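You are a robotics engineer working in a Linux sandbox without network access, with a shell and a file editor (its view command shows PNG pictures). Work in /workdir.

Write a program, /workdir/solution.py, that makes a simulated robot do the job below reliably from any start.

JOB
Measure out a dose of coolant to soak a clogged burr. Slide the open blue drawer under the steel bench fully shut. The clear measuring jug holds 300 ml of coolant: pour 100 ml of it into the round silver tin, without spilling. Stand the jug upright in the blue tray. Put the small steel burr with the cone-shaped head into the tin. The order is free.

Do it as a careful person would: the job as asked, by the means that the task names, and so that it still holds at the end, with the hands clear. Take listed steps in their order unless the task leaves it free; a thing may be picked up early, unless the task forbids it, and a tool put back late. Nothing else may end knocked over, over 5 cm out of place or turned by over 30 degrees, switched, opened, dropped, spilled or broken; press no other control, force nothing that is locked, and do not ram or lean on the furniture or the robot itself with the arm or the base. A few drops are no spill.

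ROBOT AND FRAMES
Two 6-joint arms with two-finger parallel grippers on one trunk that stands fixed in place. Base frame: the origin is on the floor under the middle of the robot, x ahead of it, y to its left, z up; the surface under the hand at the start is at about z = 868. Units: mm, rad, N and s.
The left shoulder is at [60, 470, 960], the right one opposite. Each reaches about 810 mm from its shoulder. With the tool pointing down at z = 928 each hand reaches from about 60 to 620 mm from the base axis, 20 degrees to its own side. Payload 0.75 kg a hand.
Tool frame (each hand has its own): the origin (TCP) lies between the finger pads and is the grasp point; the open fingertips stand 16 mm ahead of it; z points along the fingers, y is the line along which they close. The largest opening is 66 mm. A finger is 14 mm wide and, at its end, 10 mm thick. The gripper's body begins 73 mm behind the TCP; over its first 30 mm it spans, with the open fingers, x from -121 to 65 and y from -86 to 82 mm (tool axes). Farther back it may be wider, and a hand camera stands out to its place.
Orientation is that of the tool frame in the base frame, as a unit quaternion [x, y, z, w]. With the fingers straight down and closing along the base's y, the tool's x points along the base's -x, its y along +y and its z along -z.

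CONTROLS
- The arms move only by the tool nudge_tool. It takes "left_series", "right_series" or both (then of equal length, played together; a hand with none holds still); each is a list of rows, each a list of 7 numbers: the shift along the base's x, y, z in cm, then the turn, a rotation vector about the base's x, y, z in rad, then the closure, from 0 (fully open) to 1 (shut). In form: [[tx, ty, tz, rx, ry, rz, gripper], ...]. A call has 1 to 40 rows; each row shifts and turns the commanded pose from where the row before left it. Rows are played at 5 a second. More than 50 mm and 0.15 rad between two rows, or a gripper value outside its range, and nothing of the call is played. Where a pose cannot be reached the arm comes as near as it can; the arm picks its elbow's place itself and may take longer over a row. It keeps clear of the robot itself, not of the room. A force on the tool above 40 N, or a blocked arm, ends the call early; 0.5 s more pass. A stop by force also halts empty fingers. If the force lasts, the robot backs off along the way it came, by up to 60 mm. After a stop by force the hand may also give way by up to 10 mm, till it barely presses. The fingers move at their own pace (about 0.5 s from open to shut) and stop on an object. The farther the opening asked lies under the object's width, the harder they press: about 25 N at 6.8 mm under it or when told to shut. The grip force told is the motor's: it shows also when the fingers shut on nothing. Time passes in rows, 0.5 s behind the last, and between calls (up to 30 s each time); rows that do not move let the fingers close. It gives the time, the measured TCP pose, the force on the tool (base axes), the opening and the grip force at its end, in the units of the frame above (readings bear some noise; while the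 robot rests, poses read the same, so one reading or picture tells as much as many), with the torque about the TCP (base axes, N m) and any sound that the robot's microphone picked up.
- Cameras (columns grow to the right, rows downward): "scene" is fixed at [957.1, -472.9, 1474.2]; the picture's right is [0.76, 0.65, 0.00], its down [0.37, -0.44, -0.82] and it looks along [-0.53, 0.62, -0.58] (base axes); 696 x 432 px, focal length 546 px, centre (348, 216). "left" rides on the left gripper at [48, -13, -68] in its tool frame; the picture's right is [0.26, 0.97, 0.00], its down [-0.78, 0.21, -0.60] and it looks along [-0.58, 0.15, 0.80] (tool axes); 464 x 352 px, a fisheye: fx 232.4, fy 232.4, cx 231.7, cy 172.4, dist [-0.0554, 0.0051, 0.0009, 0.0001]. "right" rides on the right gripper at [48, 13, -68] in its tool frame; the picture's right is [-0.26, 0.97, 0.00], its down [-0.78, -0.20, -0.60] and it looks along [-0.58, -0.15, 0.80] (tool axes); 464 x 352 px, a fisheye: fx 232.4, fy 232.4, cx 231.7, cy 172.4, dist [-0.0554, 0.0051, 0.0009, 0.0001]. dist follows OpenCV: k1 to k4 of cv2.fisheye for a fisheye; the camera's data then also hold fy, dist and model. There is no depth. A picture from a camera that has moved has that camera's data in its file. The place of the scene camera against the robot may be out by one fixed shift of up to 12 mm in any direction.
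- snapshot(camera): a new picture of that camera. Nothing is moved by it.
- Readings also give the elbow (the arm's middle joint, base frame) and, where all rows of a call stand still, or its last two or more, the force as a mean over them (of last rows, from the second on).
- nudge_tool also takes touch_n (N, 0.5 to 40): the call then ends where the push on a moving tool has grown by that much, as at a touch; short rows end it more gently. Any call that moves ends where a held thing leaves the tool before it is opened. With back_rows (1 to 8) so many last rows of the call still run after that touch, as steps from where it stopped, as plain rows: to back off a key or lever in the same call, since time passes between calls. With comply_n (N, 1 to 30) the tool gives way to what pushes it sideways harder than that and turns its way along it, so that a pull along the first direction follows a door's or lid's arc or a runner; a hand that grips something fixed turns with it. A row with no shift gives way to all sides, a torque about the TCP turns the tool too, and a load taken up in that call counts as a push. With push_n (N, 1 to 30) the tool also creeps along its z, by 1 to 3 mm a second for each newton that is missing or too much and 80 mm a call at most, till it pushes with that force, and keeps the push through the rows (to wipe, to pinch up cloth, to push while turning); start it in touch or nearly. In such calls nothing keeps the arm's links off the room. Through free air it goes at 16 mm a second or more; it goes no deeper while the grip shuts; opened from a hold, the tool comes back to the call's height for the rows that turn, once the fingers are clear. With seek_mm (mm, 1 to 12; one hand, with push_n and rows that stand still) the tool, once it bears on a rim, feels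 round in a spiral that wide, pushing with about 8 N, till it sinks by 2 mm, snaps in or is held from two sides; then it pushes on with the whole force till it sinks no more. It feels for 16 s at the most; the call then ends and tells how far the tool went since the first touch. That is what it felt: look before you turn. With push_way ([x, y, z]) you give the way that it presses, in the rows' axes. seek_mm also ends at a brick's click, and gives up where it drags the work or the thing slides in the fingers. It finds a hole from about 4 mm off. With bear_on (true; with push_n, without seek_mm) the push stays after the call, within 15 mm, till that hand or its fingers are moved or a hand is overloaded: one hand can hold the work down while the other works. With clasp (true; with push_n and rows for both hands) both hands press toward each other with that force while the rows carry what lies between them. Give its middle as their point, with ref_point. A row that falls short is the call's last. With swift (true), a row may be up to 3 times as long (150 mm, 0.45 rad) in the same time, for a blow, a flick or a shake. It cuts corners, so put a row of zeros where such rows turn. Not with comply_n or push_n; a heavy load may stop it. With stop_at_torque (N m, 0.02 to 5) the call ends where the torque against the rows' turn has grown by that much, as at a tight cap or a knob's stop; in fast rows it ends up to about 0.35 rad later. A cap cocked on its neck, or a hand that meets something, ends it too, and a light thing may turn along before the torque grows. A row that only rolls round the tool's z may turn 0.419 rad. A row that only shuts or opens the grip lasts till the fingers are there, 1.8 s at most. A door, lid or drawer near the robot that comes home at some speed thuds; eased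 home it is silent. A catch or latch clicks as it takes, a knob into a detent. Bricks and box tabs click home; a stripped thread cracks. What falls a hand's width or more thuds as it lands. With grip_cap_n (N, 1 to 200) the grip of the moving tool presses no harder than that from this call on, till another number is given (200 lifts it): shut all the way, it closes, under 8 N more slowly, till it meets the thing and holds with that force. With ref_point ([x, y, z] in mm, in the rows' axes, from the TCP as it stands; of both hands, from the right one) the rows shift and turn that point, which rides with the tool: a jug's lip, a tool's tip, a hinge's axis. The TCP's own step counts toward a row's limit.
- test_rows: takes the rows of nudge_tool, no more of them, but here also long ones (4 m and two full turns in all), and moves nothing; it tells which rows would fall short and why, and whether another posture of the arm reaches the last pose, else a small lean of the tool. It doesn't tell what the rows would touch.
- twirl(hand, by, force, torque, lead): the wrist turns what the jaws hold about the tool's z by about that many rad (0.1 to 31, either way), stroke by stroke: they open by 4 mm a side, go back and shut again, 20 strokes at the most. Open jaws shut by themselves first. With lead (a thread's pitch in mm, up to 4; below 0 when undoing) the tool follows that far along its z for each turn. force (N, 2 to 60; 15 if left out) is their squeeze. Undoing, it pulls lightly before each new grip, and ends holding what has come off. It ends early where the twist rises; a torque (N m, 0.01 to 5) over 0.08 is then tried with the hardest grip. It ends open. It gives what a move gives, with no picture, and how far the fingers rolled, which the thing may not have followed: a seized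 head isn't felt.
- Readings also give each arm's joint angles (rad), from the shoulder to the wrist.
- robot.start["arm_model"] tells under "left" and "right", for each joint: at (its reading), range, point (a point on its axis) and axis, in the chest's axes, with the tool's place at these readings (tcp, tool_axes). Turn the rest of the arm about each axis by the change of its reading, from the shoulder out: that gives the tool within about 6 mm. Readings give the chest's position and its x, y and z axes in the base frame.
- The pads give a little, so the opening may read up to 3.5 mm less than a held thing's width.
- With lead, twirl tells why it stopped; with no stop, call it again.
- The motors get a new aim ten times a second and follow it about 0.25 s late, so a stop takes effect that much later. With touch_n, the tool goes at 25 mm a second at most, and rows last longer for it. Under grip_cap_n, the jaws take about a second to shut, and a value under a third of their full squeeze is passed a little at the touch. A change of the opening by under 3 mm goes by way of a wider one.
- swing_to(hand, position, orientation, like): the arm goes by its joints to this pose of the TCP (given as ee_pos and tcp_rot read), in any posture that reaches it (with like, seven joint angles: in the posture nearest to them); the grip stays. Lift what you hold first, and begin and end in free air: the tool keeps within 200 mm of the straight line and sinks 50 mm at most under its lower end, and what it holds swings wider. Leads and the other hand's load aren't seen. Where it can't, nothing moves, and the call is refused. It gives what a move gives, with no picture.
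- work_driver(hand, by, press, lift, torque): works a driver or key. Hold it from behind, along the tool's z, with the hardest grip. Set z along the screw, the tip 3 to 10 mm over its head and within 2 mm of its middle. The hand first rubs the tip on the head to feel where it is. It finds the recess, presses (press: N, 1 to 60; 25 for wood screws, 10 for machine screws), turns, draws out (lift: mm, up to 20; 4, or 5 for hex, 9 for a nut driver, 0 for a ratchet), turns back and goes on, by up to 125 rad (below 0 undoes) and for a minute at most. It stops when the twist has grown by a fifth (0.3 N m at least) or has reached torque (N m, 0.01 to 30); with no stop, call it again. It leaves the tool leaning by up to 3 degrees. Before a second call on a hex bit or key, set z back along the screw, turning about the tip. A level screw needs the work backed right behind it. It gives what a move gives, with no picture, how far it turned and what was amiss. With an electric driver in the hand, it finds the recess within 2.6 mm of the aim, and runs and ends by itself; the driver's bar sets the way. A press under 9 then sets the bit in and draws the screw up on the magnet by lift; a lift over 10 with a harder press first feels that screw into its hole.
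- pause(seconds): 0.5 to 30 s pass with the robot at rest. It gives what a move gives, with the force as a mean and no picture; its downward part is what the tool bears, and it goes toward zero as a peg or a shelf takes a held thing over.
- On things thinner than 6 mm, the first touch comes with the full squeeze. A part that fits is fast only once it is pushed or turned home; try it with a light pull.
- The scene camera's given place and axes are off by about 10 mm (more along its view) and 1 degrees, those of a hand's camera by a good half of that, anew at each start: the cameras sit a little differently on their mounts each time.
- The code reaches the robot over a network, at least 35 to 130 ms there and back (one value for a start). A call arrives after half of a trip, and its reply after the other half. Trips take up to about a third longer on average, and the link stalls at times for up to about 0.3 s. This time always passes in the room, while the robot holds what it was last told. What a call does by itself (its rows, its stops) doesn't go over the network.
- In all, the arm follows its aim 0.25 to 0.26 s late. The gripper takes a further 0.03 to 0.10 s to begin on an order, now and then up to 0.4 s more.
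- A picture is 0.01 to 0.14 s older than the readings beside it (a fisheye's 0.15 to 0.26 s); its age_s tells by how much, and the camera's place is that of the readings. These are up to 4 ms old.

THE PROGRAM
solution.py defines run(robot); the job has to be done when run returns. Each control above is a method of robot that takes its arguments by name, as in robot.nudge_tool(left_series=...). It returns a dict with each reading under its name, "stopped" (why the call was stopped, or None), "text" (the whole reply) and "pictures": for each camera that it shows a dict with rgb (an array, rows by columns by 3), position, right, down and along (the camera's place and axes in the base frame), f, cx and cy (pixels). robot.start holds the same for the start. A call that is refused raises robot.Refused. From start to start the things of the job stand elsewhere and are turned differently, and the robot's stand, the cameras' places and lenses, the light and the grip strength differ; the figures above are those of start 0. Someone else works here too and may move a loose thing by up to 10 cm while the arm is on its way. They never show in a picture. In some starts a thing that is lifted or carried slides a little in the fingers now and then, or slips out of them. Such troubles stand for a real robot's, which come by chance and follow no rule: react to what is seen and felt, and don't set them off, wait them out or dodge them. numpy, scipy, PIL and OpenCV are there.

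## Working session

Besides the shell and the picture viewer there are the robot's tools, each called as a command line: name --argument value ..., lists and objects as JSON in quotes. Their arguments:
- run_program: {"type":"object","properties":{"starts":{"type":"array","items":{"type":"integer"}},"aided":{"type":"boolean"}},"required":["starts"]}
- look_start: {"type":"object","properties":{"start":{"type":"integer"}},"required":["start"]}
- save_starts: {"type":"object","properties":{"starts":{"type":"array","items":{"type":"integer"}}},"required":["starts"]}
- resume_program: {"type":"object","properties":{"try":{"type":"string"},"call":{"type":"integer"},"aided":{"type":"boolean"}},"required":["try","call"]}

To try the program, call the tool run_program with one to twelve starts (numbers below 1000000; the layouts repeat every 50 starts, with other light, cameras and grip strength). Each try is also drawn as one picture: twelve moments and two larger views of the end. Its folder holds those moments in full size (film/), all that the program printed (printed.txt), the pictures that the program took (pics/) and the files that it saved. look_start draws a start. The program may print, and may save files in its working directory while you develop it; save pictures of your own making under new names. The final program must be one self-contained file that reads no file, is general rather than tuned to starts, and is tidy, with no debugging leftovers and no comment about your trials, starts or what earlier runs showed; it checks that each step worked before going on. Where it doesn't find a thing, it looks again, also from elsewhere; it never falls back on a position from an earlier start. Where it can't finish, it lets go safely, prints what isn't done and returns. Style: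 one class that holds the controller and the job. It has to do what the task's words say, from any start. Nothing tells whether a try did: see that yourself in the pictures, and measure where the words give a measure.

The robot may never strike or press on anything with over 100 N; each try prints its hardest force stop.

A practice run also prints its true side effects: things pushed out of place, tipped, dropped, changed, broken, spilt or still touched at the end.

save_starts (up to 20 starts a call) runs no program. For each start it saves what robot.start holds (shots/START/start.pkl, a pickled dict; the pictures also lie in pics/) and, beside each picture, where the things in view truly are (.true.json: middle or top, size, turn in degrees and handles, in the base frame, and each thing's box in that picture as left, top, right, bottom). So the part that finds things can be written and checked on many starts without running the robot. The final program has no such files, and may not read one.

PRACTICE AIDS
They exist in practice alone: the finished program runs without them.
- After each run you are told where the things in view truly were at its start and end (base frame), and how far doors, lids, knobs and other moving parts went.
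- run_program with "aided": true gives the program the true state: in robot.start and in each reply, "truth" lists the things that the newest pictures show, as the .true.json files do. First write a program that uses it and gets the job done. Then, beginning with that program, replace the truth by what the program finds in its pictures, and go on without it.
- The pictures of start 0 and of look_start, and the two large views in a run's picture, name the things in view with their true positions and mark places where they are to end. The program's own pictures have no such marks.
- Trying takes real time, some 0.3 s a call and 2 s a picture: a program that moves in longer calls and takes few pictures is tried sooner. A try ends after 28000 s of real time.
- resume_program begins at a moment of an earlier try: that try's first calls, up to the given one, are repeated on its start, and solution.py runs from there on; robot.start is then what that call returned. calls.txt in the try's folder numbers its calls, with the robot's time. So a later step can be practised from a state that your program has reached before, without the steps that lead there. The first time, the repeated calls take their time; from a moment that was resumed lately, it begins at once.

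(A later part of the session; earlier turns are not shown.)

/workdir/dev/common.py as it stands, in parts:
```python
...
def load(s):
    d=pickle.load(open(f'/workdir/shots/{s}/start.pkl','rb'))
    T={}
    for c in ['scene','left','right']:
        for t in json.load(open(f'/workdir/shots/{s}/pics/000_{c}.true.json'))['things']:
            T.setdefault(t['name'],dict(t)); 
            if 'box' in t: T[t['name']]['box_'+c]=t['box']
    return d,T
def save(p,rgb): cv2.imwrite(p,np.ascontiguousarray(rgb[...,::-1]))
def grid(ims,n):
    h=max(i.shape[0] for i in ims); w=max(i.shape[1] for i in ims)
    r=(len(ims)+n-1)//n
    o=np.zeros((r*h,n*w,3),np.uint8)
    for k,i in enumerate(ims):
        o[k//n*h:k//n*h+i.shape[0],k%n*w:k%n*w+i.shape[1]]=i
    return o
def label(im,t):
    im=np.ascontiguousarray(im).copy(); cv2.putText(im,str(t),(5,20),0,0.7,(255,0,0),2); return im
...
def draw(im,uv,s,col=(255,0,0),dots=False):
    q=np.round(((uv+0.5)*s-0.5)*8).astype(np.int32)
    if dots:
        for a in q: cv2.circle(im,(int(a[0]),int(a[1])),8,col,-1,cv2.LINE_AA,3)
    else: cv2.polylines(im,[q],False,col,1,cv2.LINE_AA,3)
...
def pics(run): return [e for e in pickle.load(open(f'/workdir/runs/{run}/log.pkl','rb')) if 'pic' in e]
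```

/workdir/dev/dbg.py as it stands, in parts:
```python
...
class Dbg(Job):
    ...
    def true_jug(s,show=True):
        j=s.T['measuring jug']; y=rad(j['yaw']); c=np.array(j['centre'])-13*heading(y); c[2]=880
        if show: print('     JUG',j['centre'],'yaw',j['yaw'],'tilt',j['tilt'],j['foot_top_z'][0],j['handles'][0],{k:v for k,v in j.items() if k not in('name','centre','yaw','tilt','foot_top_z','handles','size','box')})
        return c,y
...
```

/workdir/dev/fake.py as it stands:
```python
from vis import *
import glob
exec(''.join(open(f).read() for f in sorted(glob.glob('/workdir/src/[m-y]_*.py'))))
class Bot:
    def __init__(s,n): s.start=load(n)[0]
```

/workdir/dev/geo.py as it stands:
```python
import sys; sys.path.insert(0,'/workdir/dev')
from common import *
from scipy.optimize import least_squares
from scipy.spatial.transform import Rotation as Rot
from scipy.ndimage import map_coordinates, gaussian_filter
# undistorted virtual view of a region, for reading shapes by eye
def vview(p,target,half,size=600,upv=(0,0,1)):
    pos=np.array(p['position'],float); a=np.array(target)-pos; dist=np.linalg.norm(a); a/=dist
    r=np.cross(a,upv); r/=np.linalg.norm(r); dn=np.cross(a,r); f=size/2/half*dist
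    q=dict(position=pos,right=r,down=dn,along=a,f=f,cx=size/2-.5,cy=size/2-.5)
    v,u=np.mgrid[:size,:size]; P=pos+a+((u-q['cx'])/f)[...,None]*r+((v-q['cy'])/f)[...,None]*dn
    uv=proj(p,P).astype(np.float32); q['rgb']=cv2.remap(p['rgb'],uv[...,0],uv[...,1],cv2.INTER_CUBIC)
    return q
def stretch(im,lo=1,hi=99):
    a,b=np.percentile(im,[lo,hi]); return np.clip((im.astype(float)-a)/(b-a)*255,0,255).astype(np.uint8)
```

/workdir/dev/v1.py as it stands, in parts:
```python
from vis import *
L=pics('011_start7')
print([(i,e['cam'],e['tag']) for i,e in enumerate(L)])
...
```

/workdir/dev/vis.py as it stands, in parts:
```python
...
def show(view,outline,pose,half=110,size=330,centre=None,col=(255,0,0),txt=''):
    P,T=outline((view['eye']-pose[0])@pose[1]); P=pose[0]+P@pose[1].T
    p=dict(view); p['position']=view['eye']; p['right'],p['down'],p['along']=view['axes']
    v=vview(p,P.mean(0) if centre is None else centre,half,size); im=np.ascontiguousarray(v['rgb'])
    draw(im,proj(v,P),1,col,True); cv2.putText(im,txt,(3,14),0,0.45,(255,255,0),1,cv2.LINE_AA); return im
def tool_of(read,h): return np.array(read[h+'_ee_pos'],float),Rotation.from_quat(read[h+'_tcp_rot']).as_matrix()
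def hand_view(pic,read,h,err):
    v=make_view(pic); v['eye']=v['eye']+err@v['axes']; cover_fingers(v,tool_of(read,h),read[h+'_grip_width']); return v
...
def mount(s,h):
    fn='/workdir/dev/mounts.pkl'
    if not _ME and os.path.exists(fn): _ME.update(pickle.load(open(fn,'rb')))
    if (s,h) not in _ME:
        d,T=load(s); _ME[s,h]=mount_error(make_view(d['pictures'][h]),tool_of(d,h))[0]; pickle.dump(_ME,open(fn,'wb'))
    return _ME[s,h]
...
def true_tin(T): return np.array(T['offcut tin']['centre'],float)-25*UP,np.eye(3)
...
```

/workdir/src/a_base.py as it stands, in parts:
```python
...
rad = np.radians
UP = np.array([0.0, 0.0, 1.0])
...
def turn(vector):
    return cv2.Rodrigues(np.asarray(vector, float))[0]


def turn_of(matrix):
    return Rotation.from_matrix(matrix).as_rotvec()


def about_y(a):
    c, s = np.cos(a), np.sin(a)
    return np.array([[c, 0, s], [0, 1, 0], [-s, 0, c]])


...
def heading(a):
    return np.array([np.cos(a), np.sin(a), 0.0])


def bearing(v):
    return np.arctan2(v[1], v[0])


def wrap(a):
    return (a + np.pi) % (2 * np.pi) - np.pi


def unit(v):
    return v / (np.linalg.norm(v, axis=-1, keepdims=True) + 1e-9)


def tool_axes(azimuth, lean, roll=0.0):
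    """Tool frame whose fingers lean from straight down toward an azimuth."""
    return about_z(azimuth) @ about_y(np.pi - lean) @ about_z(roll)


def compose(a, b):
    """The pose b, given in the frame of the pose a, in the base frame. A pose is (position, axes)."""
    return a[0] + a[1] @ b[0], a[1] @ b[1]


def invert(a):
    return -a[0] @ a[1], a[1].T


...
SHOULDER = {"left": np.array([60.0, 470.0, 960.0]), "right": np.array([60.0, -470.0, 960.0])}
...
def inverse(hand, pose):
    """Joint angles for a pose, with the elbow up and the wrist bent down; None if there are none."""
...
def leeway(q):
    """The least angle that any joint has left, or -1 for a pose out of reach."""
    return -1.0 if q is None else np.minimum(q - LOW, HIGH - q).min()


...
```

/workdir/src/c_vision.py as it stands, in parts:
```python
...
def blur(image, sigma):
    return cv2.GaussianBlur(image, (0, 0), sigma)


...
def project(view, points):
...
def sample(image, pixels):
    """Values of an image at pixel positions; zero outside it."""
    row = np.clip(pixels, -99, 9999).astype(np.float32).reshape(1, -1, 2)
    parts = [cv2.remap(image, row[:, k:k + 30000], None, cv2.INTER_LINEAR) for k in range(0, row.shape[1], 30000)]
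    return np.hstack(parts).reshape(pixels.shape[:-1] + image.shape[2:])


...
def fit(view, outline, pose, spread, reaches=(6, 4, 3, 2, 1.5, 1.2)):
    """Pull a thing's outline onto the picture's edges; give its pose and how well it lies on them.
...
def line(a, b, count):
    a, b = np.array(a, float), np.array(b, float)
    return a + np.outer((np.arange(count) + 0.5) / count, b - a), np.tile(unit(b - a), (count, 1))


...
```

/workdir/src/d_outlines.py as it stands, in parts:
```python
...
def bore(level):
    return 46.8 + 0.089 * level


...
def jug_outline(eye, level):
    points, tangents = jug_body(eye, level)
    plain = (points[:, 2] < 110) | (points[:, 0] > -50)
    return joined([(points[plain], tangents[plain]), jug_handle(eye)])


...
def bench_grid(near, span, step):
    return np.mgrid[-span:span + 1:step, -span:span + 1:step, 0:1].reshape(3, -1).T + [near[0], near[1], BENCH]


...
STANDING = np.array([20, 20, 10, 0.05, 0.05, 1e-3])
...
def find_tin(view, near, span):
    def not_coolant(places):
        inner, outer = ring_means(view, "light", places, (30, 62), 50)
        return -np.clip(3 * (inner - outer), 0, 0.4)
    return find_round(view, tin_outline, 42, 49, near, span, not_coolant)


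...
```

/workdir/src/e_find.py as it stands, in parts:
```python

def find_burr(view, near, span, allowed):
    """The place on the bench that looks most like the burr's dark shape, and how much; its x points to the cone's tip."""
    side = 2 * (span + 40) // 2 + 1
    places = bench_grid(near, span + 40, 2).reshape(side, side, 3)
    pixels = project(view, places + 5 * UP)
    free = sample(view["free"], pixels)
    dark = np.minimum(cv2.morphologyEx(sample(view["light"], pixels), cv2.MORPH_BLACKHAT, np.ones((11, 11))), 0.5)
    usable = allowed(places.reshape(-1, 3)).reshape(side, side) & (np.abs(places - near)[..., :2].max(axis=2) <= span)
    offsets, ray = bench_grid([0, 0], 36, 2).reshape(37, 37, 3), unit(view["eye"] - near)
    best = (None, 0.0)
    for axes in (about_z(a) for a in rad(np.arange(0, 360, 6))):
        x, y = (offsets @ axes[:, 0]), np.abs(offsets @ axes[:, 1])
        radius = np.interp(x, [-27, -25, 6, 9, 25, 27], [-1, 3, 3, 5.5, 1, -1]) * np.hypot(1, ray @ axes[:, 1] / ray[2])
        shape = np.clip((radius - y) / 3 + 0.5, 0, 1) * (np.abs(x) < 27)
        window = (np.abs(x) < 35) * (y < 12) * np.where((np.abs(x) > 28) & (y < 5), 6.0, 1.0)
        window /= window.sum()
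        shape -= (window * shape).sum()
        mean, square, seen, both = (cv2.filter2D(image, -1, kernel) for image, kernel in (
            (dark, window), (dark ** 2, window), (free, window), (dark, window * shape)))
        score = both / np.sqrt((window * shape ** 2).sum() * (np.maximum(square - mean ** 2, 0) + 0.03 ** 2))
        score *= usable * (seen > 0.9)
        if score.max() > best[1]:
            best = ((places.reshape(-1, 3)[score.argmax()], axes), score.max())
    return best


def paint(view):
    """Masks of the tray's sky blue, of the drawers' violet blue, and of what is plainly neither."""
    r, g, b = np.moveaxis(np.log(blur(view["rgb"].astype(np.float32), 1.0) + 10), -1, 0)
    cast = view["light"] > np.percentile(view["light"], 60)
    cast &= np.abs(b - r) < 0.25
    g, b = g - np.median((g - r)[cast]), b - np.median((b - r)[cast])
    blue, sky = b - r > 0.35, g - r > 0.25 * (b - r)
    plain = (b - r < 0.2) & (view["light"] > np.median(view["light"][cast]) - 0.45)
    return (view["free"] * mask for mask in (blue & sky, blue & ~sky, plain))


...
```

View /workdir/dev/a.png

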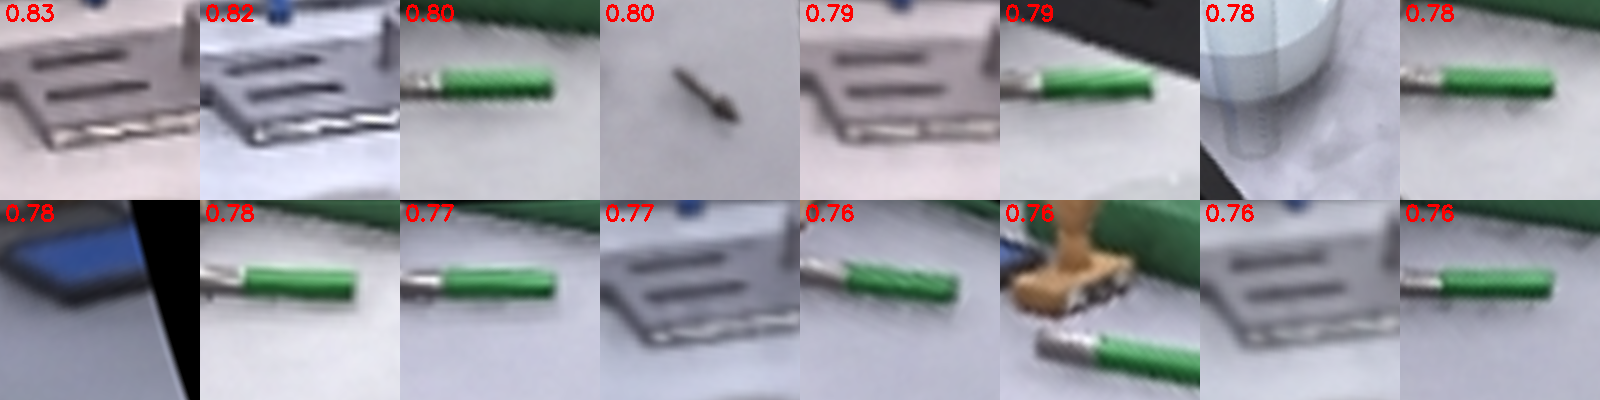

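```bash
cd /workdir; python - <<'EOF'
s=open('src/e_find.py').read()
a=s.index('def find_burr'); b=s.index('def paint')
s=s[:a]+'''def find_burr(view, near, span, allowed):
    """The place on the bench that looks most like the burr's dark shape, and how much; its x points to the cone's tip."""
    places = bench_grid(near, span + 40, 2).reshape(span + 41, span + 41, 3)
    pixels = project(view, places + 5 * UP)
    dark = np.minimum(cv2.morphologyEx(sample(view["light"], pixels), cv2.MORPH_BLACKHAT, np.ones((11, 11))), 0.5)
    usable = allowed(places) & (np.abs(places - near)[..., :2].max(axis=2) <= span)
    usable &= cv2.blur(sample(view["free"], pixels), (25, 25)) > 0.85
    usable &= blur(np.abs(sample(view["green"] - np.median(view["green"]), pixels)), 2) < 0.1
    offsets, ray = bench_grid([0, 0], 36, 2).reshape(37, 37, 3), unit(view["eye"] - near)
    best = (None, 0.0)
    for axes in (about_z(a) for a in rad(np.arange(0, 180, 7.5))):
        x, y = offsets @ axes[:, 0], np.abs(offsets @ axes[:, 1])
        radius = np.interp(x, [-27, -25, 6, 9, 25, 27], [-1, 3, 3, 5.5, 1, -1]) * np.hypot(1, ray @ axes[:, 1] / ray[2])
        shape = np.clip((radius - y) / 3 + 0.5, 0, 1) * (np.abs(x) < 27)
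        window = (np.abs(x) < 35) * (y < 12) * np.where((np.abs(x) > 28) & (y < 5), 6.0, 1.0)
        window /= window.sum()
        shape -= (window * shape).sum()
        variance = np.maximum(cv2.filter2D(dark ** 2, -1, window) - cv2.filter2D(dark, -1, window) ** 2, 0)
        scale = usable / np.sqrt((window * shape ** 2).sum() * (variance + 0.03 ** 2))
        for halves in (0, 1):
            score = cv2.filter2D(dark, -1, np.rot90(window * shape, 2 * halves).copy()) * scale
            if score.max() > best[1]:
                best = ((places.reshape(-1, 3)[score.argmax()], axes @ about_z(halves * np.pi)), score.max())
    return best


'''+s[b:]
open('src/e_find.py','w').write(s)
EOF
cd dev; cat > g1.py <<'EOF'
from fake import *
def hgrip(lean): R=tool_axes(np.pi,rad(lean)); return np.array([46,0,55])-16*R[:,2],R
def rgrip(phi,sense,lean,roll):
    t=phi+sense*np.pi/2; R=tool_axes(t,rad(lean),roll); depth=np.interp(lean,[45,55,60],[34,17,11]); ahead=np.interp(lean,[45,55],[32,26])
    return 55*heading(phi)+ahead*heading(t)+(145-depth)*UP-16*R[:,2],R
for s in range(40):
    d,T=load(s); J=true_jug(T); N=true_tin(T); r=T['raw tray']; o=f"{s:2d} jug {J[0][:2].round()} tin {N[0][:2]} edge {T['left bench drawer']['handles'][0][0]+95:.0f} tray {r['top'][:2]} {r['yaw']:4.0f}"
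    for h in ('right','left'):
        v=SHOULDER[h]-J[0]; o+=f" | {h[0]} {np.hypot(*v[:2]):.0f} {np.degrees(wrap(bearing(J[1][:,0])-bearing(v))):4.0f}"
        o+=' H'+''.join('x' if leeway(inverse(h,compose(J,hgrip(L))))>.03 else '.' for L in (35,50,60,70))
        o+=' R'+''.join('x' if any(leeway(inverse(h,compose(J,rgrip(rad(p),sn,L,ro))))>.03 for p in (*range(45,146,10),*range(-145,-44,10)) for sn in(1,-1) for ro in (0,np.pi)) else '.' for L in (45,55,60))
    print(o)
EOF
python g1.py
```

```text
 0 jug [560.  27.] tin [ 543. -155.] edge 357 tray [655.0, 323.0]  -15 | r 705  -45 H.xxx R.xx | l 668   42 Hxxxx Rxxx
 1 jug [616. -96.] tin [ 413. -264.] edge 357 tray [519.0, 183.0]  161 | r 670  144 H.... Rxxx | l 793 -137 H.... R...
 2 jug [415. -57.] tin [ 530. -229.] edge 357 tray [583.0, 321.0] -173 | r 545 -163 H.... Rxxx | l 635  -58 Hxxxx Rxxx
 3 jug [ 646. -119.] tin [ 552. -318.] edge 407 tray [670.0, 243.0]  161 | r 683  -76 H.... Rxxx | l 831    0 H.... R...
 4 jug [595. -95.] tin [ 519. -284.] edge 357 tray [581.0, 272.0]   69 | r 653  -58 Hxxxx Rxxx | l 778   24 H..xx R...
 5 jug [534. -49.] tin [ 467. -219.] edge 407 tray [609.0, 274.0] -148 | r 634  -25 Hxxxx Rxxx | l 703   65 H.... Rxxx
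 6 jug [651. -42.] tin [ 503. -116.] edge 407 tray [578.0, 370.0]  135 | r 730  135 H.... R.xx | l 782 -148 H.... R...
 7 jug [577. -33.] tin [ 492. -226.] edge 357 tray [584.0, 293.0]  -86 | r 677  -27 Hxxxx Rxxx | l 721   57 H.... R.xx
 8 jug [526. -46.] tin [ 539. -221.] edge 407 tray [688.0, 347.0] -174 | r 631  123 H.... Rxxx | l 695 -147 H.... Rxxx
 9 jug [658. -67.] tin [ 598. -239.] edge 407 tray [574.0, 250.0]  146 | r 721  151 H.... R.xx | l 804 -133 H.... R...
10 jug [609.   0.] tin [433. -99.] edge 357 tray [545.0, 379.0]  149 | r 723  151 H.... R.xx | l 723 -127 H.... R.xx
11 jug [585. -98.] tin [ 545. -268.] edge 407 tray [602.0, 330.0]   40 | r 643  165 H.... Rxxx | l 774 -113 H.... R...
12 jug [528. -63.] tin [ 541. -201.] edge 357 tray [560.0, 219.0]  -12 | r 620  -50 Hxxxx Rxxx | l 709   40 H.xxx R.xx
13 jug [ 700. -115.] tin [ 605. -274.] edge 457 tray [784.0, 258.0] -145 | r 732  146 H.... R.xx | l 867 -143 H.... R...
14 jug [406. -88.] tin [ 546. -328.] edge 357 tray [517.0, 276.0]   -5 | r 516 -151 H.... Rxxx | l 656  -45 Hxxxx Rxxx
15 jug [564. -85.] tin [ 441. -243.] edge 357 tray [572.0, 278.0]   57 | r 634  -49 Hxxxx Rxxx | l 749   36 H..xx R...
16 jug [570. -42.] tin [ 393. -131.] edge 357 tray [573.0, 349.0]  -93 | r 665  159 H.... Rxxx | l 723 -116 H.... R.xx
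17 jug [466. -24.] tin [ 400. -194.] edge 307 tray [456.0, 277.0]  168 | r 604 -113 H.... Rxxx | l 640  -14 Hxxxx Rxxx
18 jug [487.  38.] tin [ 564. -368.] edge 357 tray [561.0, 328.0]  -10 | r 664  -69 H.... Rxxx | l 608   26 Hxxxx Rxxx
19 jug [644. -17.] tin [ 504. -113.] edge 357 tray [564.0, 382.0]   34 | r 739   52 H.... R..x | l 760  130 H.... R...
20 jug [487. -47.] tin [ 548. -224.] edge 407 tray [655.0, 312.0]   95 | r 601   38 Hxxxx Rxxx | l 670  133 H.... Rxxx
21 jug [492.  -3.] tin [ 408. -160.] edge 357 tray [596.0, 258.0]   17 | r 636  -52 Hxxxx Rxxx | l 641   43 Hxxxx Rxxx
22 jug [545. -36.] tin [ 490. -214.] edge 407 tray [650.0, 316.0]  121 | r 651  -72 H.... Rxxx | l 701   16 Hxxxx Rxxx
23 jug [437. -61.] tin [ 545. -221.] edge 357 tray [664.0, 325.0]  -62 | r 557  -64 Hxxxx Rxxx | l 651   38 Hxxxx Rxxx
24 jug [652. -42.] tin [ 520. -220.] edge 407 tray [718.0, 283.0]  -93 | r 730   59 H.... R.xx | l 783  136 H.... R...
25 jug [501. -65.] tin [ 515. -230.] edge 407 tray [566.0, 292.0]  130 | r 598  -68 Hxxxx Rxxx | l 694   26 Hxxxx Rxxx
26 jug [537. -54.] tin [ 537. -210.] edge 407 tray [676.0, 290.0]  -96 | r 633 -122 H.... Rxxx | l 708  -33 Hxxxx R.xx
27 jug [ 448. -121.] tin [ 559. -391.] edge 357 tray [589.0, 215.0]  -70 | r 522  136 H.... Rxxx | l 707 -125 H.... R.xx
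28 jug [512. -65.] tin [ 591. -222.] edge 407 tray [605.0, 277.0] -118 | r 607  -38 Hxxxx Rxxx | l 700   54 H..xx Rxxx
29 jug [493. -51.] tin [ 599. -228.] edge 407 tray [575.0, 323.0]  112 | r 602 -135 H.... Rxxx | l 677  -41 Hxxxx Rxxx
30 jug [542. -55.] tin [ 558. -230.] edge 357 tray [561.0, 399.0]  155 | r 636  -85 H.... Rxxx | l 713    3 Hxx.. R.xx
31 jug [463. -32.] tin [ 528. -203.] edge 357 tray [660.0, 340.0]   81 | r 595  155 H.... Rxxx | l 644 -107 H.... Rxxx
32 jug [ 529. -113.] tin [ 623. -293.] edge 407 tray [578.0, 282.0]   27 | r 589  -32 Hxxxx Rxxx | l 748   56 H.... R..x
33 jug [568. -75.] tin [ 492. -211.] edge 407 tray [619.0, 200.0]  -12 | r 644  -41 Hxxxx Rxxx | l 745   44 H...x R..x
34 jug [ 487. -153.] tin [ 447. -307.] edge 357 tray [643.0, 234.0]   -5 | r 532  152 H.... Rxxx | l 755 -115 H.... R...
35 jug [ 541. -104.] tin [ 510. -250.] edge 357 tray [585.0, 252.0] -111 | r 605  -35 Hxxxx Rxxx | l 749   52 H.... R..x
36 jug [704. -87.] tin [ 519. -258.] edge 407 tray [659.0, 286.0] -162 | r 749  -38 H..xx R... | l 851   34 H.... R...
37 jug [593. -56.] tin [ 475. -218.] edge 357 tray [586.0, 260.0]  -25 | r 676  -54 H.xxx Rxxx | l 749   29 H.xxx R...
38 jug [471. -55.] tin [ 560. -298.] edge 357 tray [593.0, 285.0]    1 | r 584  140 H.... Rxxx | l 667 -123 H.... Rxxx
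39 jug [448. -42.] tin [ 569. -337.] edge 357 tray [636.0, 256.0] -173 | r 577 -157 H.... Rxxx | l 643  -56 Hxxxx Rxxx
```

```bash
cd /workdir/dev; cat > l1.py <<'EOF'
from vis import *
L=pics('011_start7'); m=mount(7,'left'); N=true_tin(load(7)[1]); ims=[]; pose=None
import matplotlib; matplotlib.use('Agg'); import matplotlib.pyplot as plt
fig,ax=plt.subplots(1,2,figsize=(14,5))
for i in (5,7,8,9,10,11,14,15):
    e=L[i]; v=hand_view(e['pic'],e['read'],'left',m)
    p,s=find_tin(v,N[0],40) if pose is None else fit(v,tin_outline,pose,STANDING,(2,1.5,1.2)); pose=pose or p
    f=bearing(p[0]-v['eye']); a=f+rad(np.linspace(-70,70,141)); z=np.arange(56,-6,-.25)
    P=np.stack([41.5*np.cos(a)+0*z[:,None],41.5*np.sin(a)+0*z[:,None],z[:,None]+0*a],-1)@p[1].T+p[0]
    im=sample(v['rgb'],project(v,P)); print(i,e['tag'],p[0],s,np.degrees(p[1][:2,2]))
    pp=dict(v); pp['position']=v['eye']; pp['right'],pp['down'],pp['along']=v['axes']
    ims+=[label(vview(pp,p[0]+40*UP,65,248)['rgb'],e['tag']),cv2.resize(im,(200,248))]
    g=np.median(im[:,30:111].mean(2),1); ax[0].plot(z,g,label=str(e['tag'])); ax[1].plot(z[1:]+.125,np.diff(g))
ax[0].legend(); ax[0].grid(); ax[1].grid(); fig.tight_layout(); fig.savefig('b.png',dpi=100)
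save('a.png',np.vstack([grid(ims,8)[:,:1400+584],np.pad(cv2.imread('b.png')[...,::-1],((0,0),(0,584),(0,0)))]))
EOF
python l1.py
```

```text
Traceback (most recent call last):
  File "/workdir/dev/l1.py", line 3, in <module>
    import matplotlib; matplotlib.use('Agg'); import matplotlib.pyplot as plt
    ^^^^^^^^^^^^^^^^^
ModuleNotFoundError: No module named 'matplotlib'
```

```bash
cd /workdir/dev; cat >> common.py <<'EOF'
COL=[(255,0,0),(0,150,0),(0,0,255),(200,150,0),(200,0,200),(0,170,170),(0,0,0),(130,130,130),(255,120,0),(120,0,255)]
def plot(curves,w=900,h=400,xs=5,ys=None):
    im=np.full((h,w,3),255,np.uint8); X=np.concatenate([c[0] for c in curves]); Y=np.concatenate([c[1] for c in curves]); x0,x1,y0,y1=X.min(),X.max(),Y.min(),Y.max()
    fx=lambda x:30+(np.asarray(x)-x0)/(x1-x0)*(w-40); fy=lambda y:h-20-(np.asarray(y)-y0)/(y1-y0+1e-9)*(h-30)
    for x in np.arange(np.ceil(x0/xs)*xs,x1,xs): cv2.line(im,(int(fx(x)),0),(int(fx(x)),h),(220,220,220)); cv2.putText(im,'%g'%x,(int(fx(x))-8,h-5),0,.4,(0,0,0))
    for y in (np.linspace(y0,y1,5) if ys is None else np.arange(np.ceil(y0/ys)*ys,y1,ys)): cv2.line(im,(0,int(fy(y))),(w,int(fy(y))),(220,220,220)); cv2.putText(im,'%.3g'%y,(0,int(fy(y))),0,.4,(0,0,0))
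    for k,c in enumerate(curves): cv2.polylines(im,[(np.stack([fx(c[0]),fy(c[1])],1)*8).astype(np.int32)],False,COL[k%10],1,cv2.LINE_AA,3)
    return im
EOF
sed -i '/matplotlib/d;/^fig,ax/d;/^ax\[0\]/d;/^save/d' l1.py; sed -i 's/ax\[0\].plot(z,g.*$/C.append((z,g)); D.append((z[1:],np.diff(g)))/; s/pose=None$/pose=None; C=[]; D=[]/' l1.py; echo "save('a.png',np.vstack([grid(ims,8),np.hstack([plot(C,992),plot(D,992)])]))" >> l1.py; python l1.py
```

```text
5  [ 485.4 -233.1  881.2] 0.9180462868761046 [ 0.2 -0.5]
7 60 [ 486.4 -229.3  881.6] 0.8825786090472002 [0.5 0. ]
8 64 [ 486.1 -229.   882. ] 0.7357019150197034 [0.1 0.6]
9 66 [ 485.2 -228.8  882.9] 0.719987109943881 [0.1 0.6]
10 68 [ 485.4 -228.9  882.6] 0.7252345327121376 [-0.1  0.3]
11 70 [ 485.9 -229.7  881.8] 0.7237289472704035 [-0.2  0.6]
14 71 [ 486.  -230.   881.5] 0.7618157146060218 [0.2 1.1]
15 72 [ 486.1 -229.9  881.5] 0.7356982142863471 [0.1 0.6]
```

View /workdir/dev/a.png

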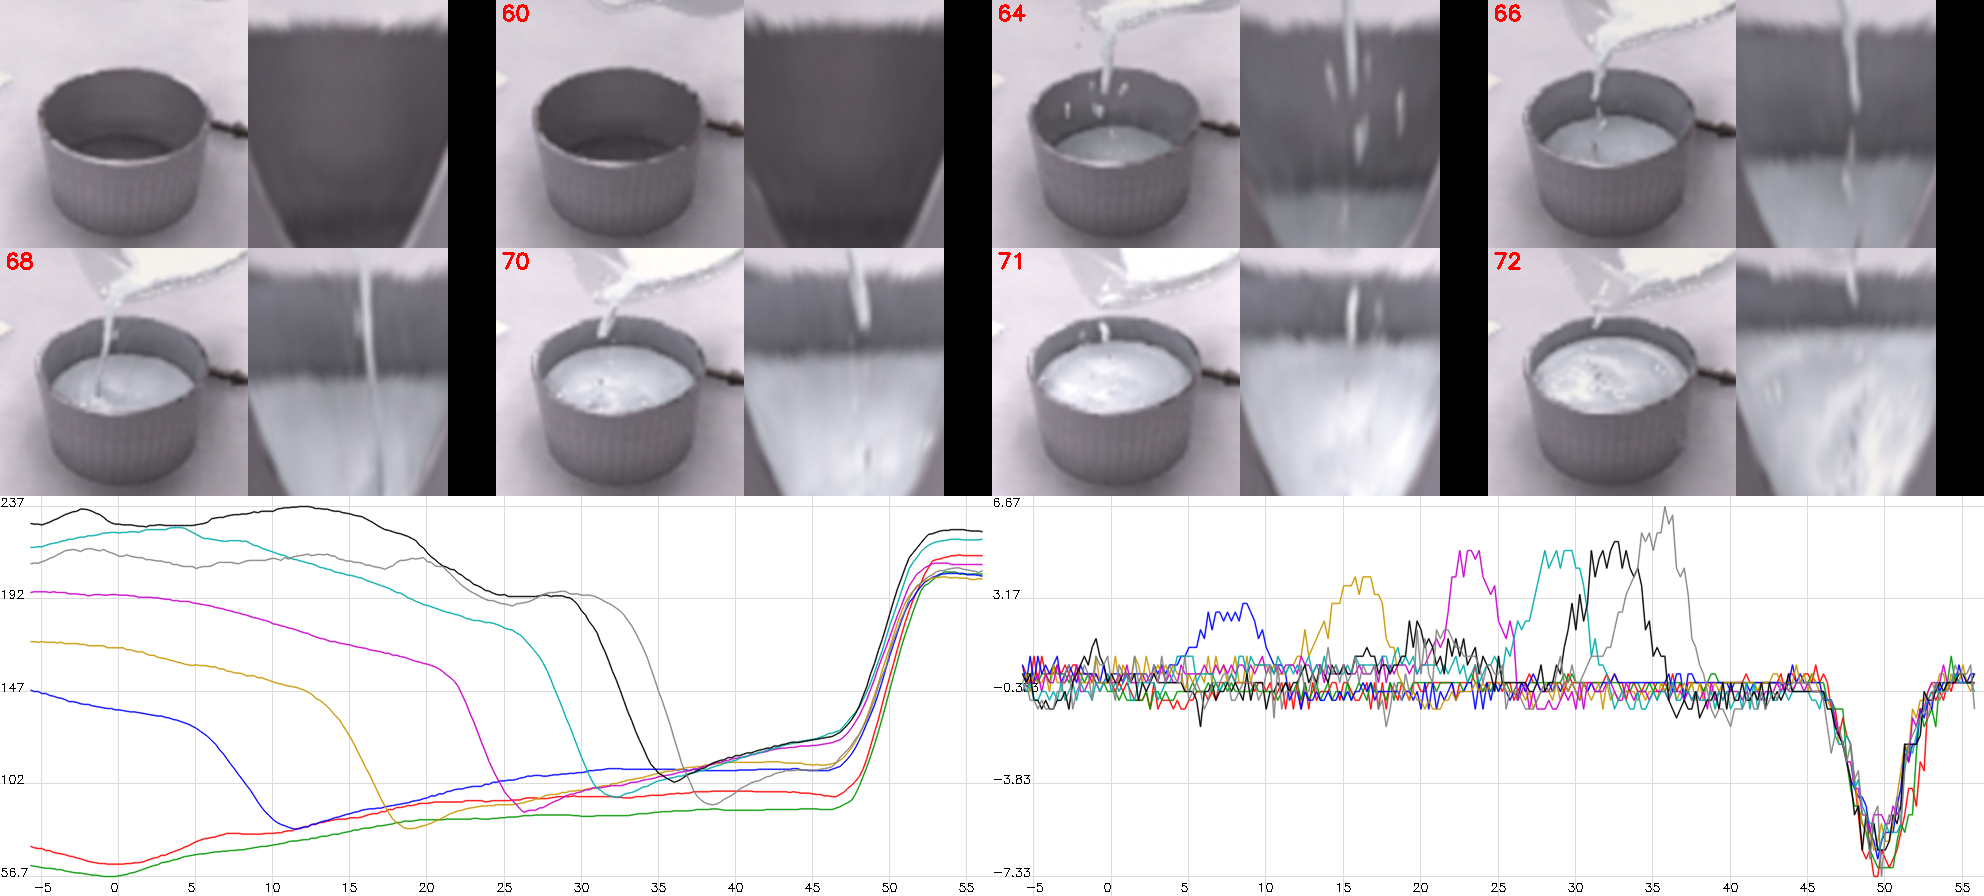

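```bash
cd /workdir/dev; grep -n "" ../runs/011_start7/calls.txt | sed -n 22,40p; cat > l2.py <<'EOF'
from vis import *
L=pics('011_start7'); m=mount(7,'right'); ims=[]
R=tool_axes(np.pi,rad(50))
for i,back in ((0,-70),(1,0),(2,8),(3,8)):
    e=L[i]; v=hand_view(e['pic'],e['read'],'right',m); tool=tool_of(e['read'],'right')
    g=(np.array([46+max(back,0),0,55])+(min(back,0)-16)*R[:,2],R); J=compose(tool,invert(g)); ol=lambda eye:jug_outline(eye,42.3)
    rng=np.random.default_rng(0); F=[fit(v,ol,(J[0]+rng.normal(0,5,3),turn(rng.normal(0,.05,3))@J[1]),np.array([10,10,10,.1,.1,.1]),(10,6,4,3,2,1.5)) for k in range(30)]
    F.sort(key=lambda f:-f[1])
    for p,s in F[:4]:
        t=compose(invert(p),tool); print(i,'%.2f'%s,'tips',t[0]+16*t[1][:,2],'rot',np.degrees(turn_of(t[1]@R.T)),'tilt',np.degrees(p[1][:2,2]))
    p=F[0][0]; im=up(v['rgb'],2); P,_=ol((v['eye']-p[0])@p[1]); draw(im,project(v,p[0]+P@p[1].T),2,(255,0,0),True); ims.append(im); j=e['T']['measuring jug']; print(j['centre'],j['yaw'],j['tilt'],np.degrees(bearing(p[1][:,0])))
save('a.png',grid(ims,2))
EOF
python l2.py
```

```text
22:22 35.7 s snapshot
23:23 37.9 s nudge_tool
24:24 40.4 s pause
25:25 40.5 s snapshot
26:26 41.9 s nudge_tool
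27:27 44.4 s pause
28:28 44.4 s snapshot
29:29 45.8 s nudge_tool
30:30 48.4 s pause
31:31 48.4 s snapshot
32:32 49.8 s nudge_tool
33:33 52.3 s pause
34:34 52.3 s snapshot
35:35 52.4 s snapshot
36:36 52.5 s snapshot
37:37 53.4 s nudge_tool
38:38 56.0 s pause
39:39 56.0 s snapshot
40:40 57.0 s nudge_tool
0 0.51 tips [103.8   2.6  94. ] rot [-2.5 -0.5 -1.6] tilt [-1.2  2.3]
0 0.50 tips [103.8   2.5  94. ] rot [-2.4 -0.5 -1.6] tilt [-1.1  2.2]
0 0.50 tips [104.6   2.5  94.6] rot [-2.5 -0.7 -1.6] tilt [-1.3  2.2]
0 0.50 tips [103.7   2.5  94. ] rot [-2.5 -0.5 -1.6] tilt [-1.1  2.3]
[564.0, -36.0, 952.0] -167.0 0 -165.32110279238222
1 0.48 tips [48.8  1.9 53.3] rot [-3.   0.2 -0.1] tilt [-0.7  3. ]
1 0.46 tips [48.9  2.9 53.3] rot [-3.   0.1  0.9] tilt [-0.7  3. ]
1 0.43 tips [49.2 -2.3 53.4] rot [-2.9  0.2 -4.9] tilt [-0.7  2.9]
1 0.43 tips [48.6  4.8 53.3] rot [-3.   0.1  3.2] tilt [-0.6  3. ]
[564.0, -36.0, 952.0] -167.0 0 -166.6115626083706
2 0.30 tips [59.5 -2.  55.9] rot [-2.6 -2.9 -2.3] tilt [-3.5  2.3]
2 0.30 tips [59.7 -1.9 56. ] rot [-2.6 -2.9 -2.3] tilt [-3.5  2.2]
2 0.29 tips [60.4 -0.6 55.8] rot [-3.6 -2.7 -0.9] tilt [-3.6  3.3]
2 0.28 tips [66.8  4.6 57.7] rot [-3.1 -3.1  1.6] tilt [-3.8  2.9]
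[574.0, -38.0, 953.0] -168.0 0 -164.43383923819061
3 0.33 tips [55.7 -1.8 56. ] rot [-2.8  0.4 -2.4] tilt [-0.5  2.8]
3 0.30 tips [54.8  1.  55.8] rot [-2.4  0.4  0.3] tilt [-0.3  2.4]
3 0.29 tips [57.3  0.5 56.5] rot [-2.9 -0.  -0.6] tilt [-0.8  2.8]
3 0.29 tips [55.  -5.3 55.8] rot [-2.8  0.5 -6.3] tilt [-0.4  2.8]
[573.0, -40.0, 1019.0] -168.0 4 -164.82893696470302
```

View /workdir/dev/a.png

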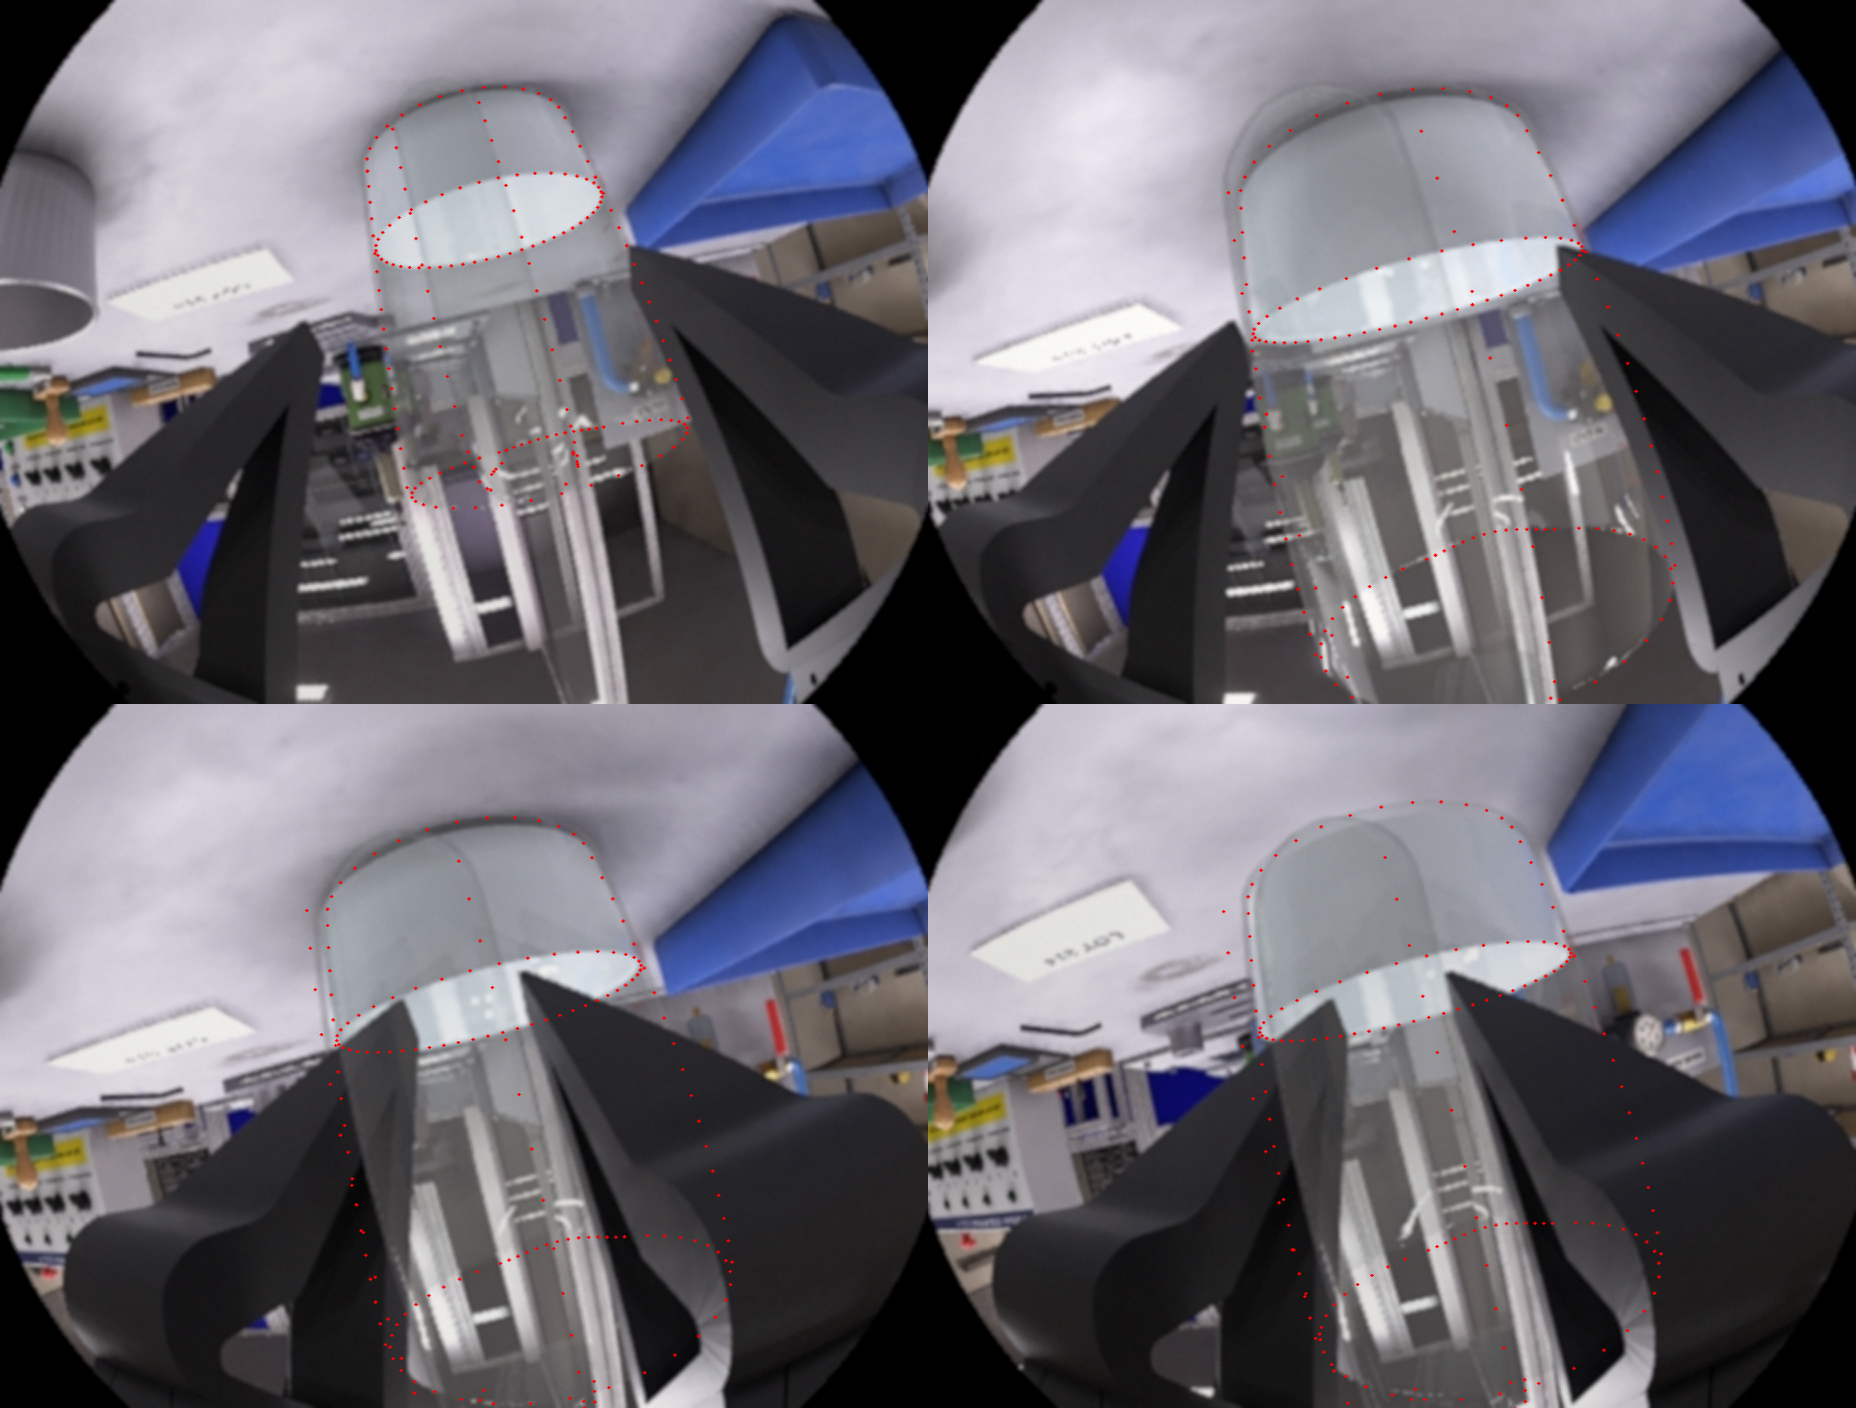

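```bash
cd /workdir/dev
cat > g2.py <<'EOF'
from fake import *
G=np.mgrid[-70:70:1.5,-70:70:1.5,2.75:145:1.5].reshape(3,-1).T; r=np.hypot(G[:,0],G[:,1]); a=np.abs(wrap(np.arctan2(G[:,1],G[:,0])-np.pi))
G=G[r<bore(G[:,2])+10*np.exp(-.5*(a/.23)**2)*np.clip((G[:,2]-110)/35,0,1)]
A=np.linspace(-1,1,201); rr=58.5+10.3*np.exp(-.5*(A/.23)**2); RIM=np.stack([-rr*np.cos(A),rr*np.sin(A),144.5+0*A],1)
for roll in (0,8,16,24,32):
    o=[]
    for t in range(56,76,2):
        R=about_y(-rad(t))@about_z(rad(roll)); z=RIM@R[2]; o.append(((G@R[2])<z.min()).sum()*1.5**3/1000)
    print(roll,np.round(o),'lowest',R@RIM[z.argmin()]-R@[0,0,144.5],RIM[z.argmin()])
Rg=tool_axes(np.pi,rad(50)); held=invert((np.array([55.7,0,56])-16*Rg[:,2],Rg))
for d in (380,420,500,550,590,620,650,680,710):
    tin=SHOULDER['right']*[1,1,0]+d*heading(.45)+880*UP; o=f'{d}'
    for roll in (0,-8,-16,-24,-32):
        best=(-1,0)
        for rel in range(30,136,15):
            Q=[]
            for t in (40,50,60,72):
                R=about_z(.45+rad(rel+180))@about_y(-rad(t))@about_z(rad(roll)); p=tin+(88+2.6*max(60-t,0))*UP-R@[-69,0,144.5]
                Q.append(leeway(inverse('right',compose((p,R),invert(held)))))
            best=max(best,(min(Q),rel))
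        o+=f' | {roll}: {np.degrees(best[0]):3.0f}@{best[1]:3d}'
    print(o)
EOF
python g2.py
```

```text
0 [357. 310. 267. 226. 188. 152. 119.  90.  63.  41.] lowest [-19.    0.  -66.1] [-68.8   0.  144.5]
8 [362. 316. 273. 231. 192. 156. 123.  93.  66.  43.] lowest [-18.8  -6.8 -65.7] [-68.6   2.7 144.5]
16 [378. 332. 288. 246. 207. 170. 136. 104.  76.  52.] lowest [-18.4 -13.5 -64.3] [-68.    5.4 144.5]
24 [405. 359. 314. 271. 231. 193. 157. 125.  94.  67.] lowest [-17.8 -19.9 -62. ] [-67.    8.1 144.5]
32 [442. 395. 350. 306. 265. 226. 189. 154. 122.  92.] lowest [-16.9 -24.4 -59. ] [-65.   11.8 144.5]
380 | 0:  28@ 75 | -8:  36@ 75 | -16:  42@ 90 | -24:  40@105 | -32:  35@120
420 | 0:  26@ 75 | -8:  34@ 75 | -16:  42@ 75 | -24:  44@ 90 | -32:  38@105
500 | 0:  16@ 75 | -8:  28@ 75 | -16:  38@ 75 | -24:  48@ 90 | -32:  45@ 75
550 | 0: -57@135 | -8:  19@ 75 | -16:  34@ 75 | -24:  44@ 75 | -32:  50@ 75
590 | 0: -57@135 | -8: -57@135 | -16:  21@ 75 | -24:  40@ 75 | -32:  51@ 75
620 | 0: -57@135 | -8: -57@135 | -16: -57@135 | -24:  28@ 75 | -32:  45@ 75
650 | 0: -57@135 | -8: -57@135 | -16: -57@135 | -24:   9@ 75 | -32:  33@ 75
680 | 0: -57@135 | -8: -57@135 | -16: -57@135 | -24: -57@135 | -32:  18@ 75
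710 | 0: -57@135 | -8: -57@135 | -16: -57@135 | -24: -57@135 | -32: -57@135
```

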